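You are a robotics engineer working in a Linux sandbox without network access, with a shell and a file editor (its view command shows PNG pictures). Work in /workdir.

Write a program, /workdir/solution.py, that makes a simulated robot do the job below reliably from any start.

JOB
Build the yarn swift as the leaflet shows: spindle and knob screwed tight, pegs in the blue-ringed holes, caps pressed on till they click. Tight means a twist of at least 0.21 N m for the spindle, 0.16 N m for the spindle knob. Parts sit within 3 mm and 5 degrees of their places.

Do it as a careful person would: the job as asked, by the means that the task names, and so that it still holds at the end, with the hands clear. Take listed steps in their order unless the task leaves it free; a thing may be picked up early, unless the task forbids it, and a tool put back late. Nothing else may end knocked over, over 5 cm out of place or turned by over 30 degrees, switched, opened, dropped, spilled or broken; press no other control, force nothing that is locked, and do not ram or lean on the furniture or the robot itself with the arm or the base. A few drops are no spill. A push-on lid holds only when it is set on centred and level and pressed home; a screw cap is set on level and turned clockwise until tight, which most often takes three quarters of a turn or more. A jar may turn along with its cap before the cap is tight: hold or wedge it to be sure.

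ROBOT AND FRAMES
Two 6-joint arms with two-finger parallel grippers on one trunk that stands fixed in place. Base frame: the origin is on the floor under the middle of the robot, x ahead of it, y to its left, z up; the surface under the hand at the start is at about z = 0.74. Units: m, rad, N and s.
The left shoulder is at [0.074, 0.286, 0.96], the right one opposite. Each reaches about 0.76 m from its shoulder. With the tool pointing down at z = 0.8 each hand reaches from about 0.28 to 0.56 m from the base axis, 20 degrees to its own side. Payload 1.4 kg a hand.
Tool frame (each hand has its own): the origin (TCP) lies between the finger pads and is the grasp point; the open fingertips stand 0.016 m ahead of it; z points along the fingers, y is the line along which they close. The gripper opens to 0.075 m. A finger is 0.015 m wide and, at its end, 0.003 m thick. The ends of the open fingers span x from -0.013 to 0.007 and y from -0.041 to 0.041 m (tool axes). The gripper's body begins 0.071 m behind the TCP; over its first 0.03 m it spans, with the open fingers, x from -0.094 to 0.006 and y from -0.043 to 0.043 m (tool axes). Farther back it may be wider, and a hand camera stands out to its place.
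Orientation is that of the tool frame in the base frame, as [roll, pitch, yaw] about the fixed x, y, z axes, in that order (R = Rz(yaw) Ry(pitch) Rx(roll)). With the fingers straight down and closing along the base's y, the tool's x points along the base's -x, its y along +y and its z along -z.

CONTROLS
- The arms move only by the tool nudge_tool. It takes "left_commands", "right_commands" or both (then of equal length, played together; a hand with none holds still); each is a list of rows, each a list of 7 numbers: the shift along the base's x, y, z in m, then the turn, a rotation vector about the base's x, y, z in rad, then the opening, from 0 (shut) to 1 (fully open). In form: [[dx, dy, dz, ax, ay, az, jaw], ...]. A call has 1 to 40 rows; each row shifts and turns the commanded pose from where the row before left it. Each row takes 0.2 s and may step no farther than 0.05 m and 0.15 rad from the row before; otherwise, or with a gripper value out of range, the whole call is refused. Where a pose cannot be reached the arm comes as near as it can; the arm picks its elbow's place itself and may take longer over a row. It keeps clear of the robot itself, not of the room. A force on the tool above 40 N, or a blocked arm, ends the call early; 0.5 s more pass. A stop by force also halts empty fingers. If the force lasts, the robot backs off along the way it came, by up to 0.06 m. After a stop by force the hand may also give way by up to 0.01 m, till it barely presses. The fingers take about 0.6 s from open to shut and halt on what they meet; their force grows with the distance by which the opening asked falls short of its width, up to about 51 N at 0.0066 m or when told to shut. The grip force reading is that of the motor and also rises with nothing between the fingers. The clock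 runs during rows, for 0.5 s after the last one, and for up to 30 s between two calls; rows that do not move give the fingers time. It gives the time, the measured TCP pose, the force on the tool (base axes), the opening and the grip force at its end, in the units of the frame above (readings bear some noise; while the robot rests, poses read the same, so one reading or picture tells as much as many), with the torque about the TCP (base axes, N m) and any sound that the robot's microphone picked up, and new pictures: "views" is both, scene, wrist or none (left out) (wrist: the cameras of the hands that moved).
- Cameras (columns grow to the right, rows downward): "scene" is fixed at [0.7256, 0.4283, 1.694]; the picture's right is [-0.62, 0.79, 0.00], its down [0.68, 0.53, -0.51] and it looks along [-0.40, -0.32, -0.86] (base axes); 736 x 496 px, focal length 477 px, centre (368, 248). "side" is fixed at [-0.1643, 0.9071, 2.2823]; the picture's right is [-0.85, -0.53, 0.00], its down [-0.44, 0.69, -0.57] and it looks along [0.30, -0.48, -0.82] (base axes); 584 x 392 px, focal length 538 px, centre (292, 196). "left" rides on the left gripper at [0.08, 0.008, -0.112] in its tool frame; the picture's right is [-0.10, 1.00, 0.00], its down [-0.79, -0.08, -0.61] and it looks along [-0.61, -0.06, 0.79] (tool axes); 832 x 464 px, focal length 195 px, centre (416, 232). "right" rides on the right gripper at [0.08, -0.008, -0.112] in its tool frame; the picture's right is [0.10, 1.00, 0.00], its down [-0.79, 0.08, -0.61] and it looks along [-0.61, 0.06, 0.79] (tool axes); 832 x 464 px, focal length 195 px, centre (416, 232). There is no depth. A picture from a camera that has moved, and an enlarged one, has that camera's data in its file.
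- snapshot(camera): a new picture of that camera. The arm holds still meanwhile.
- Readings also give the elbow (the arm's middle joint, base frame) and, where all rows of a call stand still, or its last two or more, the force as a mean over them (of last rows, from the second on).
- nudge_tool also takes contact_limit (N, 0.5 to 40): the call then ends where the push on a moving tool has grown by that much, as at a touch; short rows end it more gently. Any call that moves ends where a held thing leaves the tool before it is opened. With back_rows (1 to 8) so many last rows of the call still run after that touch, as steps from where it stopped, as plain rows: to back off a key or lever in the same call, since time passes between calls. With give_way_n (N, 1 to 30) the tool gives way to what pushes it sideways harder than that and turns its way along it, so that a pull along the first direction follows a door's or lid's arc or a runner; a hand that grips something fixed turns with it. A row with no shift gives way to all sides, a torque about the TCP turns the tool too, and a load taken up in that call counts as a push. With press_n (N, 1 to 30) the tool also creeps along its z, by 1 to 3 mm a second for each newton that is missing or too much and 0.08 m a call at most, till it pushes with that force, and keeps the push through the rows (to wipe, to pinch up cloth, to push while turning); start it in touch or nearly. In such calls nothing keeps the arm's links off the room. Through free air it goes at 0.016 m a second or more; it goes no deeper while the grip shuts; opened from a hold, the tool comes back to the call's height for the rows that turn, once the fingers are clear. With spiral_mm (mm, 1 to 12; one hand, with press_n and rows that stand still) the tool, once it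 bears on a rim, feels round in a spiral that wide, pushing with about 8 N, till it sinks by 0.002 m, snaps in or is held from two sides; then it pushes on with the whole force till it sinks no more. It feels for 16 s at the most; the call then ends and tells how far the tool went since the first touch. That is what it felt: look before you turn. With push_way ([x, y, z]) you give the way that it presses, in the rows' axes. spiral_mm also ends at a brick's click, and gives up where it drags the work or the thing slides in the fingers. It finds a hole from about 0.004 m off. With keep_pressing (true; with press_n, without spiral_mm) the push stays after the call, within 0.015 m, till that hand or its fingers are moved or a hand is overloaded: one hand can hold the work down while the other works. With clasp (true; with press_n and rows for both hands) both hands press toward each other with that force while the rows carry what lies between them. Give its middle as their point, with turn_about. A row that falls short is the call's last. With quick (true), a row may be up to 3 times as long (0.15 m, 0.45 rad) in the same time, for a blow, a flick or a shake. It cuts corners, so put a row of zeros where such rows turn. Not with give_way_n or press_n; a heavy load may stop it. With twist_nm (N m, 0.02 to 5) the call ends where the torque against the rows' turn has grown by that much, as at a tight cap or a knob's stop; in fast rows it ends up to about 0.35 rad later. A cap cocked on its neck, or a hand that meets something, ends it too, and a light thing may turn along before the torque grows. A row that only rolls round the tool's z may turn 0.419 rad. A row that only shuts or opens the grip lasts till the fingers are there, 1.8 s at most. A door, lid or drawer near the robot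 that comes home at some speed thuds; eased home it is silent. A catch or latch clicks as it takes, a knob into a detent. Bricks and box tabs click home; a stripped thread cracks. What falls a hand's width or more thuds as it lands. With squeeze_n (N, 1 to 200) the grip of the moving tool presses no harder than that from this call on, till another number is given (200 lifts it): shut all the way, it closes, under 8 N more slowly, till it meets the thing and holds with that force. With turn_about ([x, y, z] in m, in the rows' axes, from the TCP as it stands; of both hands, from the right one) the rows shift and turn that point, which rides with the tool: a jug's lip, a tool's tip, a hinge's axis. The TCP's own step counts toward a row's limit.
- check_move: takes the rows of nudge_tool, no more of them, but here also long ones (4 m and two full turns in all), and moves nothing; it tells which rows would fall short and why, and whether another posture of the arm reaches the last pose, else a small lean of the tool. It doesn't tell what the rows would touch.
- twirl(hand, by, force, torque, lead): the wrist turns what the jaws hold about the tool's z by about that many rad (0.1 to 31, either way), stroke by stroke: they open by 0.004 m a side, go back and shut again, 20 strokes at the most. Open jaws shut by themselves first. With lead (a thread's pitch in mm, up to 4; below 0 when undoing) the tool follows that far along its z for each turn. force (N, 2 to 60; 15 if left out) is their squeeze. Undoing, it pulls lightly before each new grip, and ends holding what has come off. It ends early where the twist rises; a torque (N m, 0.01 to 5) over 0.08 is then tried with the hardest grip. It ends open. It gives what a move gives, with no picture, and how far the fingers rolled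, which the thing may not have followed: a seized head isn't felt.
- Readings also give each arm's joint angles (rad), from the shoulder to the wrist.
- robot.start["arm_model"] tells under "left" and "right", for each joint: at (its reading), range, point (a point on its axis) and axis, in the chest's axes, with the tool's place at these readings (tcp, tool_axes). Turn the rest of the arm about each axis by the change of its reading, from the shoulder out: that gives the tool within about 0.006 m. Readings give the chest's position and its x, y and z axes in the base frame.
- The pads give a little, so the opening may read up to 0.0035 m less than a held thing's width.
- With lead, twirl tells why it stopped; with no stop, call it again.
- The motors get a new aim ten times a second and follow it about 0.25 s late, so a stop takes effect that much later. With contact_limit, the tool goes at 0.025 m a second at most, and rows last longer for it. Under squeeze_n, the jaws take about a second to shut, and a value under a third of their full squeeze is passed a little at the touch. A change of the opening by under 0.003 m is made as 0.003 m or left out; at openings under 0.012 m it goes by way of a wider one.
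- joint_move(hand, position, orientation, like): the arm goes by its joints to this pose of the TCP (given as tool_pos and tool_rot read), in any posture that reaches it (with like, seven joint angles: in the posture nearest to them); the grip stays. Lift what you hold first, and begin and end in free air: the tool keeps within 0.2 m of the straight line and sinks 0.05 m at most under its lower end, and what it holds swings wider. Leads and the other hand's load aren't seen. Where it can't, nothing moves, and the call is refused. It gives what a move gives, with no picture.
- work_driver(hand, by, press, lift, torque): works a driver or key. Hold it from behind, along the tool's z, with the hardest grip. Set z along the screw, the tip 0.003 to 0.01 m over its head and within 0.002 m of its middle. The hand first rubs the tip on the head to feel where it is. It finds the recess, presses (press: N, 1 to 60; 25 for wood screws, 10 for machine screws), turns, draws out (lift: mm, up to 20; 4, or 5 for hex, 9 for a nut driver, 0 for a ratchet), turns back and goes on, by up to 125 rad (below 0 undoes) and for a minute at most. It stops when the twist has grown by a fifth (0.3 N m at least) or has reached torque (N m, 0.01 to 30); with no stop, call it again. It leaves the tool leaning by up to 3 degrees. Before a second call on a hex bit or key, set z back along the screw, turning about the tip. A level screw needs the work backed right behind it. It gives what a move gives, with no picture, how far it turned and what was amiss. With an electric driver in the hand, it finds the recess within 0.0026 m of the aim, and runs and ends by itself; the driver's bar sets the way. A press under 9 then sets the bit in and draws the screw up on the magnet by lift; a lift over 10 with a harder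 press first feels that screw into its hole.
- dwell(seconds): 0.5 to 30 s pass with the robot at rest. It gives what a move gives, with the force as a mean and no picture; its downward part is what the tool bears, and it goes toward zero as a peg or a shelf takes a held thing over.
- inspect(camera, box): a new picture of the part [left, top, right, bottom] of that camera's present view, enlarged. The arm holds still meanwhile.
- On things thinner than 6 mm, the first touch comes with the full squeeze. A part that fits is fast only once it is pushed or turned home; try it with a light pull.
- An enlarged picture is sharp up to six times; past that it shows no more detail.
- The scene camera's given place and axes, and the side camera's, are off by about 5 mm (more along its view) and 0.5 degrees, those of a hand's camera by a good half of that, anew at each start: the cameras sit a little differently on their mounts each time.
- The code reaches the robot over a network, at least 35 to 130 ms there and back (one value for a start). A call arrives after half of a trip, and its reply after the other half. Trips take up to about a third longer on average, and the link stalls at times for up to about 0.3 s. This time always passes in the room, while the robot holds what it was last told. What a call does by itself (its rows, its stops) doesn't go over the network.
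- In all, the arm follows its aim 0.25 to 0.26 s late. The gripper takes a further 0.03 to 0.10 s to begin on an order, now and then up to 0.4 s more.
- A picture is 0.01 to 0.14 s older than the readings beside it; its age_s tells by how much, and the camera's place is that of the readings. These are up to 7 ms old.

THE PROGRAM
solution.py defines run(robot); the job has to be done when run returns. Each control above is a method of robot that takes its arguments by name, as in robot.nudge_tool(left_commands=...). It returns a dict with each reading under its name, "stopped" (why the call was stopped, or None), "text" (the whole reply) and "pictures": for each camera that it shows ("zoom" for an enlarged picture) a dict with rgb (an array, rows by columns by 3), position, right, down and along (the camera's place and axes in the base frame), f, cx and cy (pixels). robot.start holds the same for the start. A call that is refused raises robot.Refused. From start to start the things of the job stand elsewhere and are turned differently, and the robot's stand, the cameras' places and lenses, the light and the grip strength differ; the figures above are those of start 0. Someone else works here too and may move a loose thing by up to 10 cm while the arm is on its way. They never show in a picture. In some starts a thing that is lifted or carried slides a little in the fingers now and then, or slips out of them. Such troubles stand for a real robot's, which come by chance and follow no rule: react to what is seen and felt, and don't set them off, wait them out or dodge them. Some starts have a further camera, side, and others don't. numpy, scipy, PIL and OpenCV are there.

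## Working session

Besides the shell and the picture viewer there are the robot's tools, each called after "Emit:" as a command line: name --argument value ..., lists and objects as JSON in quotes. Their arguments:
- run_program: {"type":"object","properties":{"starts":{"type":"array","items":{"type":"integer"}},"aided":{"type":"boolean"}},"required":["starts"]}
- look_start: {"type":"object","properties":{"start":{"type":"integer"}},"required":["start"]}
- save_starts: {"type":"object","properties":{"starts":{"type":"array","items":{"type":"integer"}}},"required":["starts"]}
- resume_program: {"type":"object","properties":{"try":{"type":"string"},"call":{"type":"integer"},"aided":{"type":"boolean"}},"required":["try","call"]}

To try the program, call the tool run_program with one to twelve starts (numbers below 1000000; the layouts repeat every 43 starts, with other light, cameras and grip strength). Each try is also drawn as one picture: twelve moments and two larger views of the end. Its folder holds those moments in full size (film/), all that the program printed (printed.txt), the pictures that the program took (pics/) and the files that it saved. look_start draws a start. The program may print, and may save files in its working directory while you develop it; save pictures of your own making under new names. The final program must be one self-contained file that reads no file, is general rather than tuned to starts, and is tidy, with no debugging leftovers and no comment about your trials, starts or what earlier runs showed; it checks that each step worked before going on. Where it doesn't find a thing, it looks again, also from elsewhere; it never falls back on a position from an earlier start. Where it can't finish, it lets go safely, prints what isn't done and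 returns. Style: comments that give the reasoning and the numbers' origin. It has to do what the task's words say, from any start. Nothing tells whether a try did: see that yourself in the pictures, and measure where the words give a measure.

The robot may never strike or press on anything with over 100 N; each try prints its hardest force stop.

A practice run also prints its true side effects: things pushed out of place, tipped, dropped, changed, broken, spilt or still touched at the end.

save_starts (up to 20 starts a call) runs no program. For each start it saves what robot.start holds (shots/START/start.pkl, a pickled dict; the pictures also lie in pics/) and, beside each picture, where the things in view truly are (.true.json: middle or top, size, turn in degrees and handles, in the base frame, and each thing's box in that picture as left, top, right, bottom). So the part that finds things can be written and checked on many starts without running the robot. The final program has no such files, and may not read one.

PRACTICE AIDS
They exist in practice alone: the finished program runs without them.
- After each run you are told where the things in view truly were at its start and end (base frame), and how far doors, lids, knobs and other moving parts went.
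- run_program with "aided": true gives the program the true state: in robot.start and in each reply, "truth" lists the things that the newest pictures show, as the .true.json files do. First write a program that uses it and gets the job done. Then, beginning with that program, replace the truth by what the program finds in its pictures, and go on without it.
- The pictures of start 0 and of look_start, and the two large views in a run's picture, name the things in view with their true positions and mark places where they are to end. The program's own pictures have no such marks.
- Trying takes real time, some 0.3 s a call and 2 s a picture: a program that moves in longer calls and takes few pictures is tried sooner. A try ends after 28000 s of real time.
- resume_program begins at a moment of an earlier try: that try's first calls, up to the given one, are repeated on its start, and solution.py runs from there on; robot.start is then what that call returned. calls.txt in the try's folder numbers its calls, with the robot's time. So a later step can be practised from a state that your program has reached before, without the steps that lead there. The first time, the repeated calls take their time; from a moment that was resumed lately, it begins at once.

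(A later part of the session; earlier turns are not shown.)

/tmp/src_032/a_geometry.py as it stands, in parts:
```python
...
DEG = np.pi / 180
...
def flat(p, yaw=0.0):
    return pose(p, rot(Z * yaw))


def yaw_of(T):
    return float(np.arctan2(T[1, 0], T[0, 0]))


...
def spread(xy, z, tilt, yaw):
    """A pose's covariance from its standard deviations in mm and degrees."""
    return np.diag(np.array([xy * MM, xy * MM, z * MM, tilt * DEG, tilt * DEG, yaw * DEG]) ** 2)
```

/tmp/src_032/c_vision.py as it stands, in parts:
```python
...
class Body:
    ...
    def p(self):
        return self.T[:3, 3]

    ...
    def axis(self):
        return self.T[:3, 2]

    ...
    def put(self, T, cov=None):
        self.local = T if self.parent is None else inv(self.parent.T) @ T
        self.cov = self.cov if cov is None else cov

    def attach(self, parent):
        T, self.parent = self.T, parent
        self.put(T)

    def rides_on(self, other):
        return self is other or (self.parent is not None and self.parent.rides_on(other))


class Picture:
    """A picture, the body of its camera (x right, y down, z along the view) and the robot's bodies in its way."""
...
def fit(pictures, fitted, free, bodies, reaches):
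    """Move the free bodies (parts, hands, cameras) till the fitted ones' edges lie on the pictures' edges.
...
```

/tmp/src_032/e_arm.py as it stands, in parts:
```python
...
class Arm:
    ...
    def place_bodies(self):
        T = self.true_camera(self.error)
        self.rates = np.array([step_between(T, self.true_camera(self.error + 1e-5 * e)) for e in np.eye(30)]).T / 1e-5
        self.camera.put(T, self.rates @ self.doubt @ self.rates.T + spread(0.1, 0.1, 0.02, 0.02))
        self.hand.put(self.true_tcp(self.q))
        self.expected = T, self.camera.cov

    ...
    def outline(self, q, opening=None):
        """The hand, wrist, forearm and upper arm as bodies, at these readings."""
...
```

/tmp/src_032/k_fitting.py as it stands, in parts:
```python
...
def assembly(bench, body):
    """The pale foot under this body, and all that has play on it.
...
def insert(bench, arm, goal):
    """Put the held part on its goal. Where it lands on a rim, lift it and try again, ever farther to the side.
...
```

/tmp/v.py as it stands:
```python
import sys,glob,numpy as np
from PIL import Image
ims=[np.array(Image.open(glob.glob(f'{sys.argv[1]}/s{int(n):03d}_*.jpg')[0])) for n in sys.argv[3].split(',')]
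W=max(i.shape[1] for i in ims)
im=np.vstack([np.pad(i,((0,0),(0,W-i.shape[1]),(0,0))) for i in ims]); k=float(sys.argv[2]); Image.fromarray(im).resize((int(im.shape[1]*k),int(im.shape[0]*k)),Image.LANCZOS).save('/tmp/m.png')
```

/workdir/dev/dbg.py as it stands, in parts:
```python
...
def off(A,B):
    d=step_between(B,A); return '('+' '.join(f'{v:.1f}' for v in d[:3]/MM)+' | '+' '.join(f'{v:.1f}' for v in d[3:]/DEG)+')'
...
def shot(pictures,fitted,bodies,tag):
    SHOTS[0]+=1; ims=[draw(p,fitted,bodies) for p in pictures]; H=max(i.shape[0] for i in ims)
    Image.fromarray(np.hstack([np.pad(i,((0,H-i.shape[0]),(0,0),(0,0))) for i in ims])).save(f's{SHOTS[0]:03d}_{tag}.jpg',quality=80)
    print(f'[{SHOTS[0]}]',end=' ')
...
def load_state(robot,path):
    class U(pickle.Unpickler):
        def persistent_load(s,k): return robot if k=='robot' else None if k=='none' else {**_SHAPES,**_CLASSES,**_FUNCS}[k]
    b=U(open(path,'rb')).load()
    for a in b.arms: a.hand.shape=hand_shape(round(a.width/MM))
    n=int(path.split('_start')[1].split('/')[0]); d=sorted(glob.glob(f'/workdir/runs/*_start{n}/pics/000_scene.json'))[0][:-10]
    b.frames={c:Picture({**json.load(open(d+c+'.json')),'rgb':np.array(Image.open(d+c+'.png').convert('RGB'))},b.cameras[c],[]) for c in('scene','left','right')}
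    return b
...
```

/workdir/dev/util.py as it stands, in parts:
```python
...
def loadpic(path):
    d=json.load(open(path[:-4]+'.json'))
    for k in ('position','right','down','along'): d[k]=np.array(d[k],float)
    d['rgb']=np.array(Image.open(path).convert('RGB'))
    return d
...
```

View /tmp/m.png

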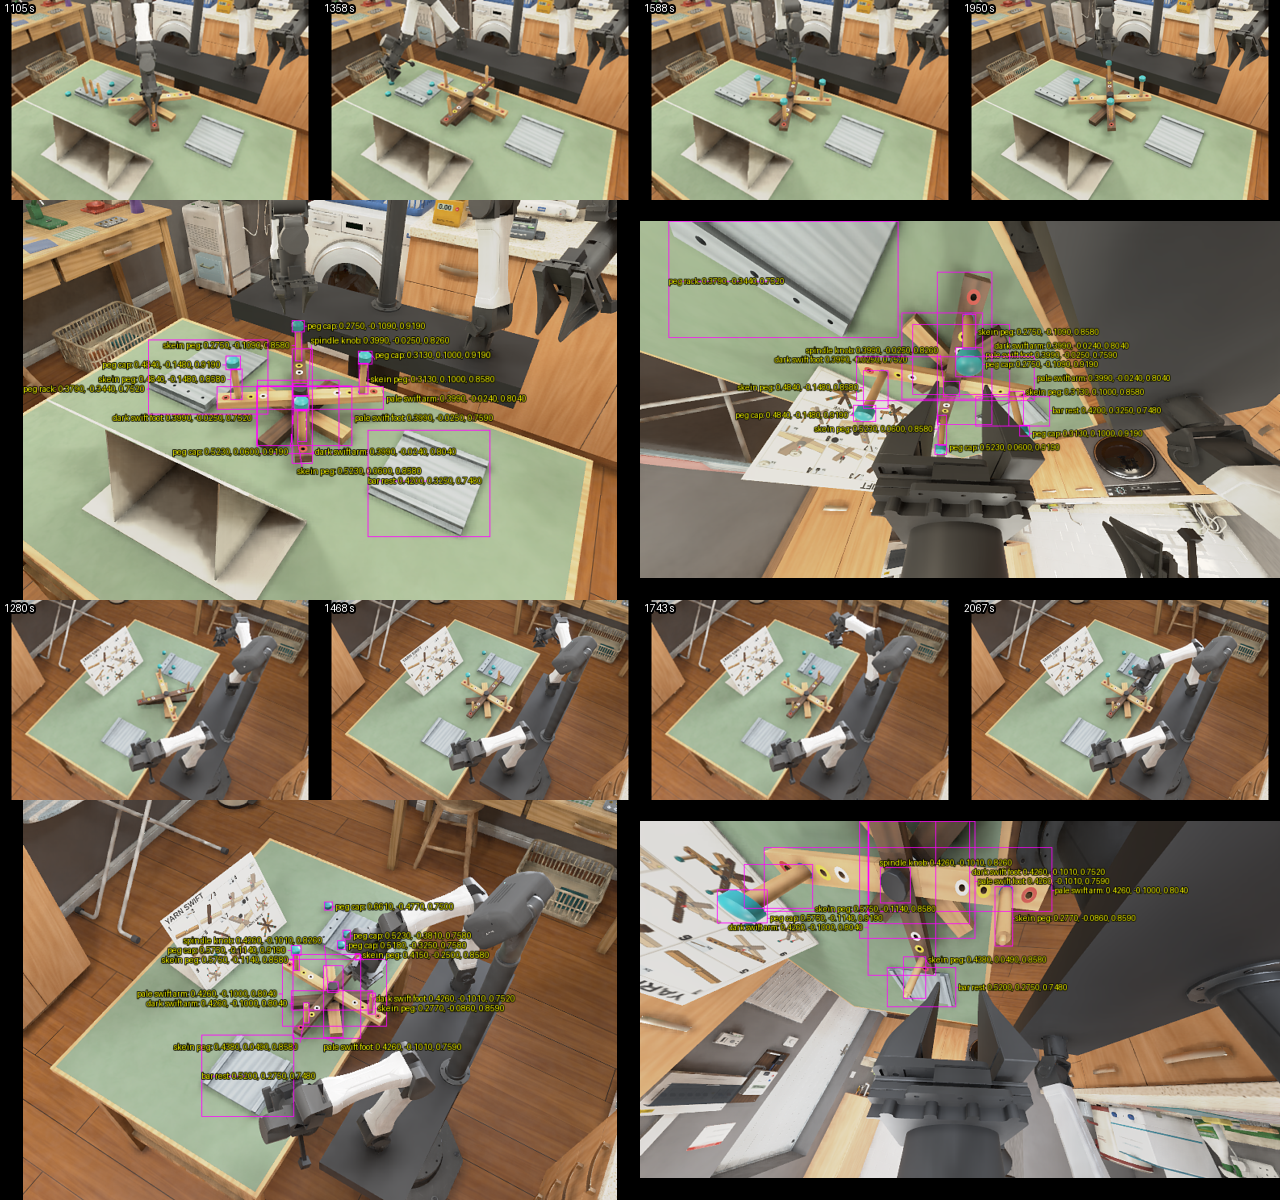

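```bash
cd /tmp/w; ls /workdir/runs/032_start19/pics | grep png | sed -n '/^8[23]/p' | tr '\n' ' '; sed -n 826,832p /workdir/runs/032_start19/calls.txt; cat /tmp/t1.py
```

```text
823_right.png 824_zoom.png 825_zoom.png 831_right.png 832_zoom.png 826 1266.6 s nudge_tool
827 1267.8 s nudge_tool
828 1269.2 s nudge_tool
829 1269.3 s snapshot
830 1269.4 s inspect
831 1273.6 s inspect
832 1275.2 s nudge_tool
exec(open('/workdir/dev/relook.py').read())
b,P=state('/workdir/runs/'+sys.argv[1],sys.argv[2],0)
a=next(a for a in b.arms if a.held); goal=undone(b,b.steps)[0].goal
SHOTS[0]=0
for i,p in enumerate(P[:int(sys.argv[3])]):
    goto(b,p); t=time.time()
    name='scene' if np.array(Image.open(p[4])).shape[1]==736 else 'left'
    ok=look_at_joint(b,a,goal)
    print(name[0],ok,'miss',((inv(goal.T)@a.held.T)[:3,3]/MM),'tilt',a.held.axis[:2]/DEG,'target',goal.target.axis[:2]/DEG,f'{time.time()-t:.1f}s')
```

```bash
cd /tmp/w; cat > /tmp/t3.py <<'E'
import sys; sys.path.insert(0,'/workdir/dev')
from lib import *
d='/workdir/runs/032_start19/'
b=load_state(None,d+'step12_0.pkl'); k=b.kit; a=b.right
b0=load_state(None,d+'hover798.pkl')
print('cross now',off(k.pale_arm.local,b0.kit.pale_arm.local),'tilt',k.pale_arm.axis/DEG, [p.local[:2,2]/DEG for p in k.pegs])
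cap=[c for c in k.caps if c.goal][0]
def pic(n):
    rb=[b.stand]+a.outline(a.q)[:3]+b.left.outline(b.left.q); rb[1].attach(a.camera)
    return Picture(loadpic(d+f'pics/{n}.png'),a.camera,rb)
P=[pic('831_right'),pic('832_zoom')]
a.error=b0.right.error.copy(); a.doubt=b0.right.doubt.copy(); a.place_bodies()
at=assembly(b,cap); cross=k.pale_arm; y0=yaw_of(b0.kit.pale_arm.T)
fitted=[t for t in b.things if t.rides_on(cross)]
for turn in range(-12,13,3):
    cross.put(flat(cross.p,y0+turn*DEG),spread(0.3,0.3,1,5))
    m=fit(P,fitted,[cross],b.things,(12,6,3,1.5))
    print(turn,round((yaw_of(cross.T)-y0)/DEG,1),cross.axis[:2]/DEG,[(t.name,round(s,2),c) for t,(s,c) in m.items() if c])
    if turn in(-6,6): shot(P,b.things,b.things,'t')
E
OMP_NUM_THREADS=1 python3 /tmp/t3.py;  python3 /tmp/v.py /tmp/w 0.9 1,2
```

```text
cross now (-0.2 -0.2 -0.7 | -1.6 1.9 -3.1) tilt [ 0.16  0.19 57.3 ] [array([1.19, 0.31]), array([0., 0.]), array([-0.,  0.]), array([0., 0.])]
-12 -12.0 [ 0. -0.] [('pale arm', np.float64(0.0), 49), ('peg', np.float64(0.0), 28), ('cap', np.float64(0.0), 55)]
-9 -9.0 [ 0. -0.] [('pale arm', np.float64(0.0), 50), ('peg', np.float64(0.0), 28), ('cap', np.float64(0.0), 54)]
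-6 -6.0 [-0. -0.] [('pale arm', np.float64(0.0), 52), ('peg', np.float64(0.0), 28), ('cap', np.float64(0.0), 54)]
[1] -3 -3.0 [0. 0.] [('pale arm', np.float64(0.0), 55), ('peg', np.float64(0.0), 27), ('cap', np.float64(0.0), 62)]
0 0.0 [0. 0.] [('pale arm', np.float64(0.0), 55), ('peg', np.float64(0.0), 28), ('cap', np.float64(0.0), 77)]
3 3.0 [0. 0.] [('pale arm', np.float64(0.0), 59), ('peg', np.float64(0.0), 28), ('cap', np.float64(0.0), 84)]
6 6.0 [ 0. -0.] [('pale arm', np.float64(0.0), 59), ('peg', np.float64(0.0), 29), ('cap', np.float64(0.0), 90)]
[2] 9 9.0 [-0.  0.] [('pale arm', np.float64(0.0), 60), ('peg', np.float64(0.0), 29), ('cap', np.float64(0.0), 92)]
12 -348.0 [0. 0.] [('pale arm', np.float64(0.0), 62), ('peg', np.float64(0.0), 29), ('cap', np.float64(0.0), 94)]
```

View /tmp/m.png

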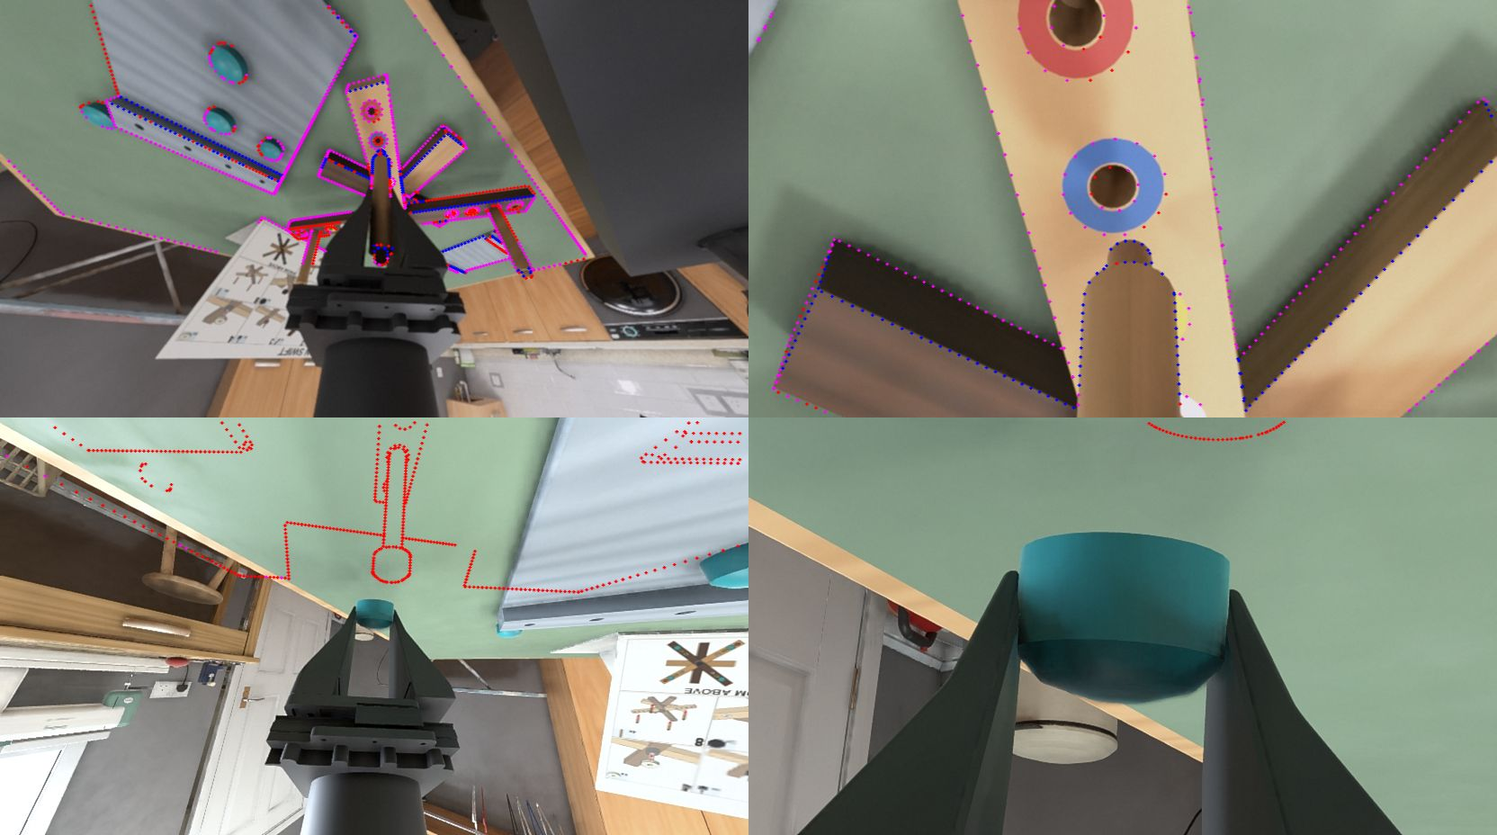

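```bash
cd /workdir; cat runs/032_start19/pics/831_right.json; echo; ls -la runs/032_start19/pics | tail -n 12; ls runs/032_start19/pics | wc -l; cat dev/relook.py
```

```text
{"position": [0.3481, -0.5246, 0.8348], "right": [0.4582, 0.8844, -0.0883], "down": [0.3364, -0.0807, 0.9382], "along": [0.8227, -0.4596, -0.3345], "f": 195.1, "cx": 416.0, "cy": 232.0, "age_s": 0.051}
-rw-r--r-- 1 agent agent    199 Jan  1  1970 986_left.json
-rw-r--r-- 1 agent agent 622892 Jan  1  1970 986_left.png
-rw-r--r-- 1 agent agent    201 Jan  1  1970 989_right.json
-rw-r--r-- 1 agent agent 494355 Jan  1  1970 989_right.png
-rw-r--r-- 1 agent agent    201 Jan  1  1970 991_right.json
-rw-r--r-- 1 agent agent 505580 Jan  1  1970 991_right.png
-rw-r--r-- 1 agent agent    200 Jan  1  1970 993_right.json
-rw-r--r-- 1 agent agent 513932 Jan  1  1970 993_right.png
-rw-r--r-- 1 agent agent    201 Jan  1  1970 996_left.json
-rw-r--r-- 1 agent agent 603705 Jan  1  1970 996_left.png
-rw-r--r-- 1 agent agent    198 Jan  1  1970 998_left.json
-rw-r--r-- 1 agent agent 599259 Jan  1  1970 998_left.png
846
exec(open('/workdir/dev/lib.py').read())
def pairs(d):
    """(call number, side, wide file, zoom file, second zoom) of all looks of a run."""
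    files=sorted(glob.glob(d+'/pics/*.png'),key=lambda f:int(os.path.basename(f).split('_')[0]))
    files=[f for f in files if not os.path.basename(f).startswith('000')]
    calls=[l.split() for l in open(d+'/calls.txt') if l.split()[-1] in('snapshot','inspect')][-len(files):]
    return [(int(c[0]),os.path.basename(f)[:-4].split('_')[1],f,g,h if 'zoom' in h else g) for c,f,g,h in zip(calls,files,files[1:],files[2:]+['']) if 'zoom' in g and 'zoom' not in f]
class Stub:
    def __init__(s): s.n=0
    def snapshot(s,camera): s.side=camera; return {'pictures':{camera:s.wide}}
    def inspect(s,camera,box): return {'pictures':{'zoom':s.zoom if camera==s.side else s.second}}
def goto(b,pair,width=None):
    _,side,f,g,h=pair; a=getattr(b,side); b.robot=Stub(); b.robot.wide,b.robot.zoom,b.robot.second=loadpic(f),loadpic(g),loadpic(h)
    T=camera_pose(b.robot.wide)@inv(a.mount)
    a.take_in({side+'_tool_pos':T[:3,3],side+'_tool_rot':Rotation.from_matrix(T[:3,:3]).as_euler('xyz'),side+'_grip_width':a.width if width is None else width,'text':''})
    return a
def state(d,name,offset=0):
    b=load_state(None,f'{d}/{name}.pkl'); return b,[p for p in pairs(d) if p[0]>b.ncalls-offset]
```

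```bash
cd /tmp/w; rm -f s0*.jpg; sed -i "s#^from lib import \*#exec(open('/workdir/dev/relook.py').read())#; s#loadpic(d+f'pics/{n}.png')#loadpic(n)#; s#^P=\[pic.*#pr=[p for p in pairs(d) if p[0]==829][0]; print(pr); P=[pic(pr[2]),pic(pr[3])]#; s/round(s,2)/round(float(s),2)/" /tmp/t3.py; OMP_NUM_THREADS=1 python3 /tmp/t3.py;  python3 /tmp/v.py /tmp/w 0.9 1,2
```

```text
cross now (-0.2 -0.2 -0.7 | -1.6 1.9 -3.1) tilt [ 0.16  0.19 57.3 ] [array([1.19, 0.31]), array([0., 0.]), array([-0.,  0.]), array([0., 0.])]
(829, 'right', '/workdir/runs/032_start19//pics/882_right.png', '/workdir/runs/032_start19//pics/883_zoom.png', '/workdir/runs/032_start19//pics/884_zoom.png')
-12 -11.0 [-0.07 -0.04] [('pale arm', 0.04, 49), ('peg', 0.23, 40), ('cap', 0.15, 227)]
-9 -4.8 [ 0.25 -0.38] [('pale arm', 0.84, 51), ('peg', 0.7, 64), ('cap', 0.08, 227)]
-6 -4.9 [ 0.23 -0.37] [('pale arm', 0.83, 52), ('peg', 0.68, 62), ('cap', 0.08, 227)]
[1] -3 -4.9 [ 0.22 -0.37] [('pale arm', 0.83, 52), ('peg', 0.68, 63), ('cap', 0.08, 227)]
0 -0.1 [-0.36 -0.02] [('pale arm', 0.11, 55), ('peg', 0.32, 56), ('cap', 0.16, 227)]
3 1.0 [-0.16  0.5 ] [('pale arm', 0.0, 57), ('peg', 0.35, 57), ('cap', 0.21, 225)]
6 5.7 [0.46 0.09] [('pale arm', 0.07, 58), ('peg', 0.03, 40), ('cap', 0.07, 224)]
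[2] 9 7.9 [-0.01 -0.03] [('pale arm', 0.0, 59), ('peg', 0.0, 41), ('cap', 0.11, 224)]
12 -347.2 [-0.31  0.02] [('pale arm', 0.0, 82), ('peg', 0.05, 43), ('cap', 0.1, 224)]
```

View /tmp/m.png

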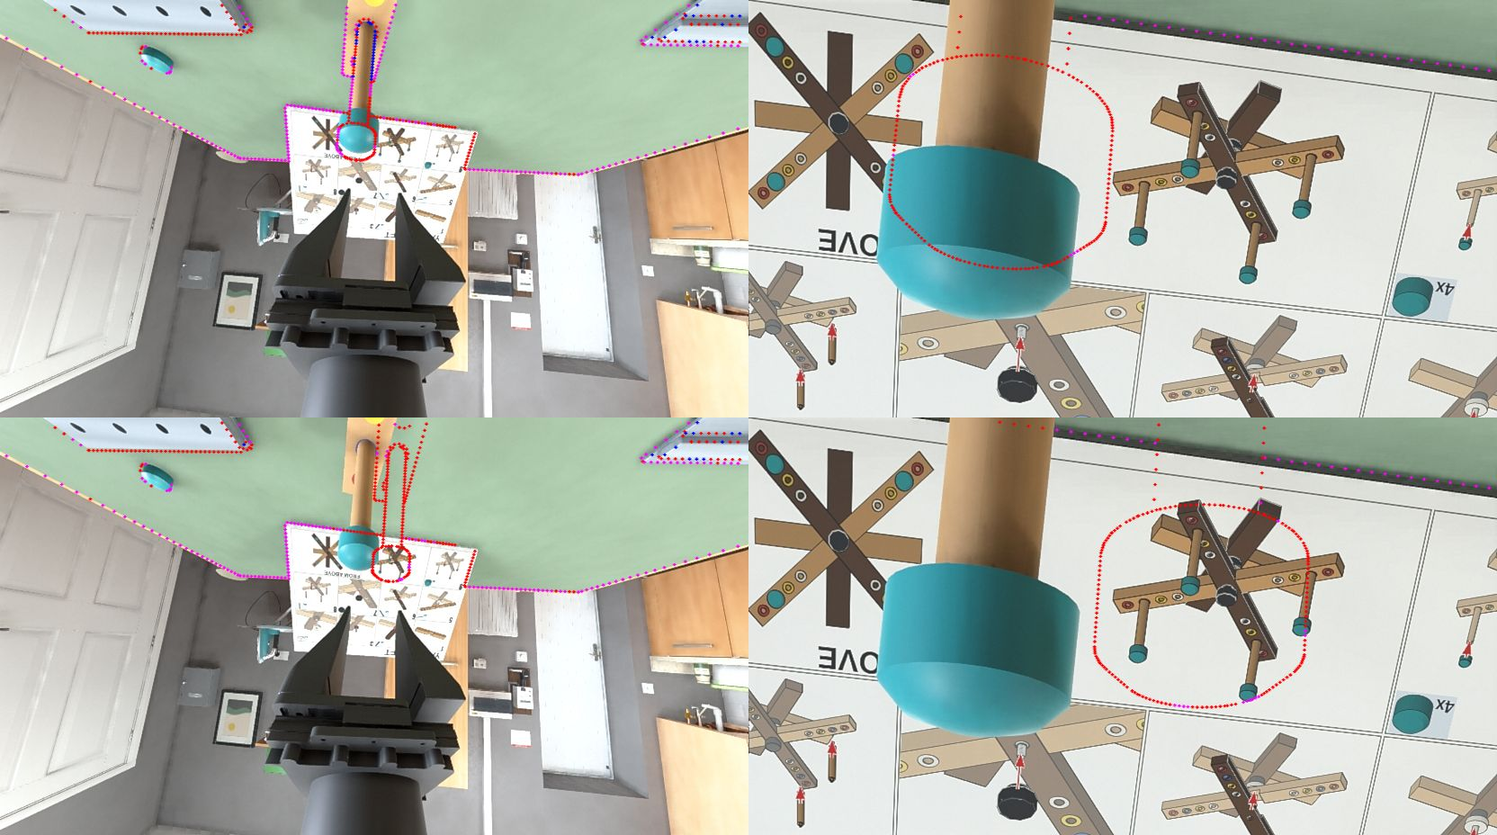

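```bash
cd /workdir; cat /tmp/sub.py; cat /tmp/dryall.sh; cat dev/mock.py | head -120; cat dev/dry.py 2>/dev/null | head -60
```

```text
def sub(f,a,b):
    f='/workdir/src/'+f+'.py' if '/' not in f else f
    s=open(f).read(); assert s.count(a)==1,(f,a,s.count(a)); open(f,'w').write(s.replace(a,b))
cd /workdir; export OMP_NUM_THREADS=1
echo "$@" | tr ' ' '\n' | xargs -P 2 -n 1 python dev/dry.py 2>&1 | cut -c1-420
"""Kinematics-only stand-in for the robot: catches crashes without a simulator run."""
import sys,os,runpy; sys.path.insert(0,'/workdir/dev')
from lib import *
class Mock:
    class Refused(Exception): pass
    def __init__(s,n):
        s.start=pickle.load(open(f'/workdir/shots/{n}/start.pkl','rb')); s.r={k:v for k,v in s.start.items() if k!='pictures'}; s.calls=0; s.pics=0; s.r['stopped']=None
    def nudge_tool(s,**k):
        s.calls+=1; s.r=dict(s.r)
        for side in('left','right'):
            rows=k.get(side+'_commands')
            if rows is None: continue
            s.r['clock']+=.2*len(rows)
            assert 1<=len(rows)<=40
            T=pose(s.r[side+'_tool_pos'],Rotation.from_euler('xyz',s.r[side+'_tool_rot']).as_matrix())
            for r in rows:
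                assert norm(r[:3])<=.05 and norm(r[3:6])<=.15 and 0<=r[6]<=1,r
                T=stepped(T,np.array(r[:6]))
            s.r[side+'_tool_pos']=list(T[:3,3]); s.r[side+'_tool_rot']=list(Rotation.from_matrix(T[:3,:3]).as_euler('xyz')); s.r[side+'_grip_width']=max(r[6]*.075,.03)
        s.r['clock']+=.6
        return s.r
    def twirl(s,**k): return s.r
    def dwell(s,**k): return s.r
    def blank(s,c):
        s.pics+=1; p=dict(s.start['pictures'][c]); p['rgb']=np.full_like(p['rgb'],100); return p
    def snapshot(s,camera): return {'pictures':{camera:s.blank(camera)}}
    def inspect(s,camera,box): return {'pictures':{'zoom':s.blank(camera)}}
if __name__=='__main__':
    n=int(sys.argv[1]); d=f'/tmp/mock_start{n}'; os.makedirs(d,exist_ok=True); os.chdir(d)
    m=Mock(n); t=time.time(); runpy.run_path('/workdir/solution.py')['run'](m); print('calls',m.calls,'pics',m.pics,'clock',m.r['clock'],'cpu',time.time()-t)
"""Dry run: belief = truth, ideal arm. Checks logic and planning. usage: dry.py start [side]"""
import sys,os,io,contextlib; sys.path.insert(0,'/workdir/dev')
import lib
from lib import *
from mock import Mock
G=lib.__dict__
def make(s,side=False):
    m=Mock(s); m.r['text']=''; m.start['text']=''; m.n=0
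    b=Bench(m); k=b.kit=Kit(); TL=truthlist(s); T={t['name']:t for t in TL}
    rack=np.array(T['peg rack']['centre']) if 'peg rack' in T else np.array(T['bar rest']['centre'])-[.04,.67,0]
    rest=rack+[.04,.67,0]
    b.things=[Body('table',TABLE,pose([rest[0]+.16,rest[1]-.335,.74]))]
    k.rack.shape=RACK; k.rack.put(pose([*rack[:2],.74])); k.rest.put(pose([*rest[:2],.74])); k.leaflet.put(flat([rest[0]+.24,rest[1]-.37,.74],-.2))
    b.things+=[k.leaflet,k.rack,k.rest]
    for body,hole in zip(k.pegs,RACK_HOLES): body.put(k.rack.T@pose(hole)); b.things.append(body)
    caps=[t for t in TL if t['name']=='peg cap']
    for body,t in [(x,T.get(NAMES[x.name])) for x in(k.pale_foot,k.dark_foot,k.pale_arm,k.dark_arm,k.spindle,k.bush,k.knob)]+list(itertools.zip_longest(k.caps,caps[:4])):
        if t is None: t=dict(centre=rack+[-.05,.14+.04*len(b.things)%3*.02,0],yaw=0,tilt=0); print('made up',body.name)
        R=rot(Z*t['yaw']*DEG)@rot(X*t['tilt']*DEG)
        if side and body is k.pale_arm: R=rot(Z*.1)@rot(X*90*DEG); t=dict(centre=rest+[0,.15,0])
        body.put(pose(np.array(t['centre'])-R@body.shape.middle,R))
        body.put(shifted(body.T,-Z*gaps_under(apply(body.T,body.shape.points),b.things).min())); b.things.append(body)
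    for x in b.things: x.play=spread(1,1,1,1)
    b.steps=leaflet(k); return b,k
def patch(b):
    def look(self,arm,at,points): return {x:1.0 for x in at}
    Bench.look=look; G['examine']=lambda bench,arm,body:True; G['mark']=lambda *a:None
    def steer(self,path,pace=1.0,press=None):
        self.run(path,pace)
        if press and press>10 and self.held and self.held.shape is CAP: self.sounds+='snap'
    Arm.steer=steer
    nudge=b.robot.nudge_tool
    def nudge_tool(**kw):
        r=nudge(**kw); b.robot.n+=1
        for a in b.arms:
            if a.side+'_commands' in kw:
                w=kw[a.side+'_commands'][-1][6]*.075
                if w==0:
                    x=a.held or min(b.things[4:],key=lambda x:x.shape.gap(apply(inv(x.T)@a.hand.T,PAD[None]),1)); w=width_of(x.shape,inv(x.T)@a.hand.T)
                r[a.side+'_grip_width']=w
        return r
    b.robot.nudge_tool=nudge_tool
    def turn(arm,stroke,goal,far):
        arm.steer([arm.joints_for(T) for T in stroke]); return 0.01 if far else 1
    G['turn']=turn
    sd=G['set_down']
    def set_down(bench,arm,hand):
        x=arm.held; sd(bench,arm,hand)
        if x.shape is SPINDLE and angle(x.axis,Z)>1:
            h=unit(x.axis*[1,1,0]); x.put(turned(x.T,swing(x.axis,h*np.sin(105*DEG)+Z*np.cos(105*DEG)),x.middle))
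        x.put(shifted(x.T,-Z*gaps_under(apply(x.T,x.shape.points),b.things).min()))
    G['set_down']=set_down
if __name__=='__main__':
    s=int(sys.argv[1]); b,k=make(s,len(sys.argv)>2); patch(b); t=time.time(); out=io.StringIO()
    with contextlib.redirect_stdout(out):
        try:
            for a in b.arms: park(b,a)
            build(b,k,b.steps); k.pale_arm.local=k.pale_arm.local@pose(R=rot(Z*.2)); build(b,k,b.steps); clear_hands(b); print('ALL DONE')
        except Exception as e: print('CRASH',repr(e),' < '.join(f'{t.name}:{t.lineno}' for t in traceback.extract_tb(e.__traceback__)[::-1][:6]))
    open(f'/tmp/dry{s}.txt','w').write(out.getvalue())
```

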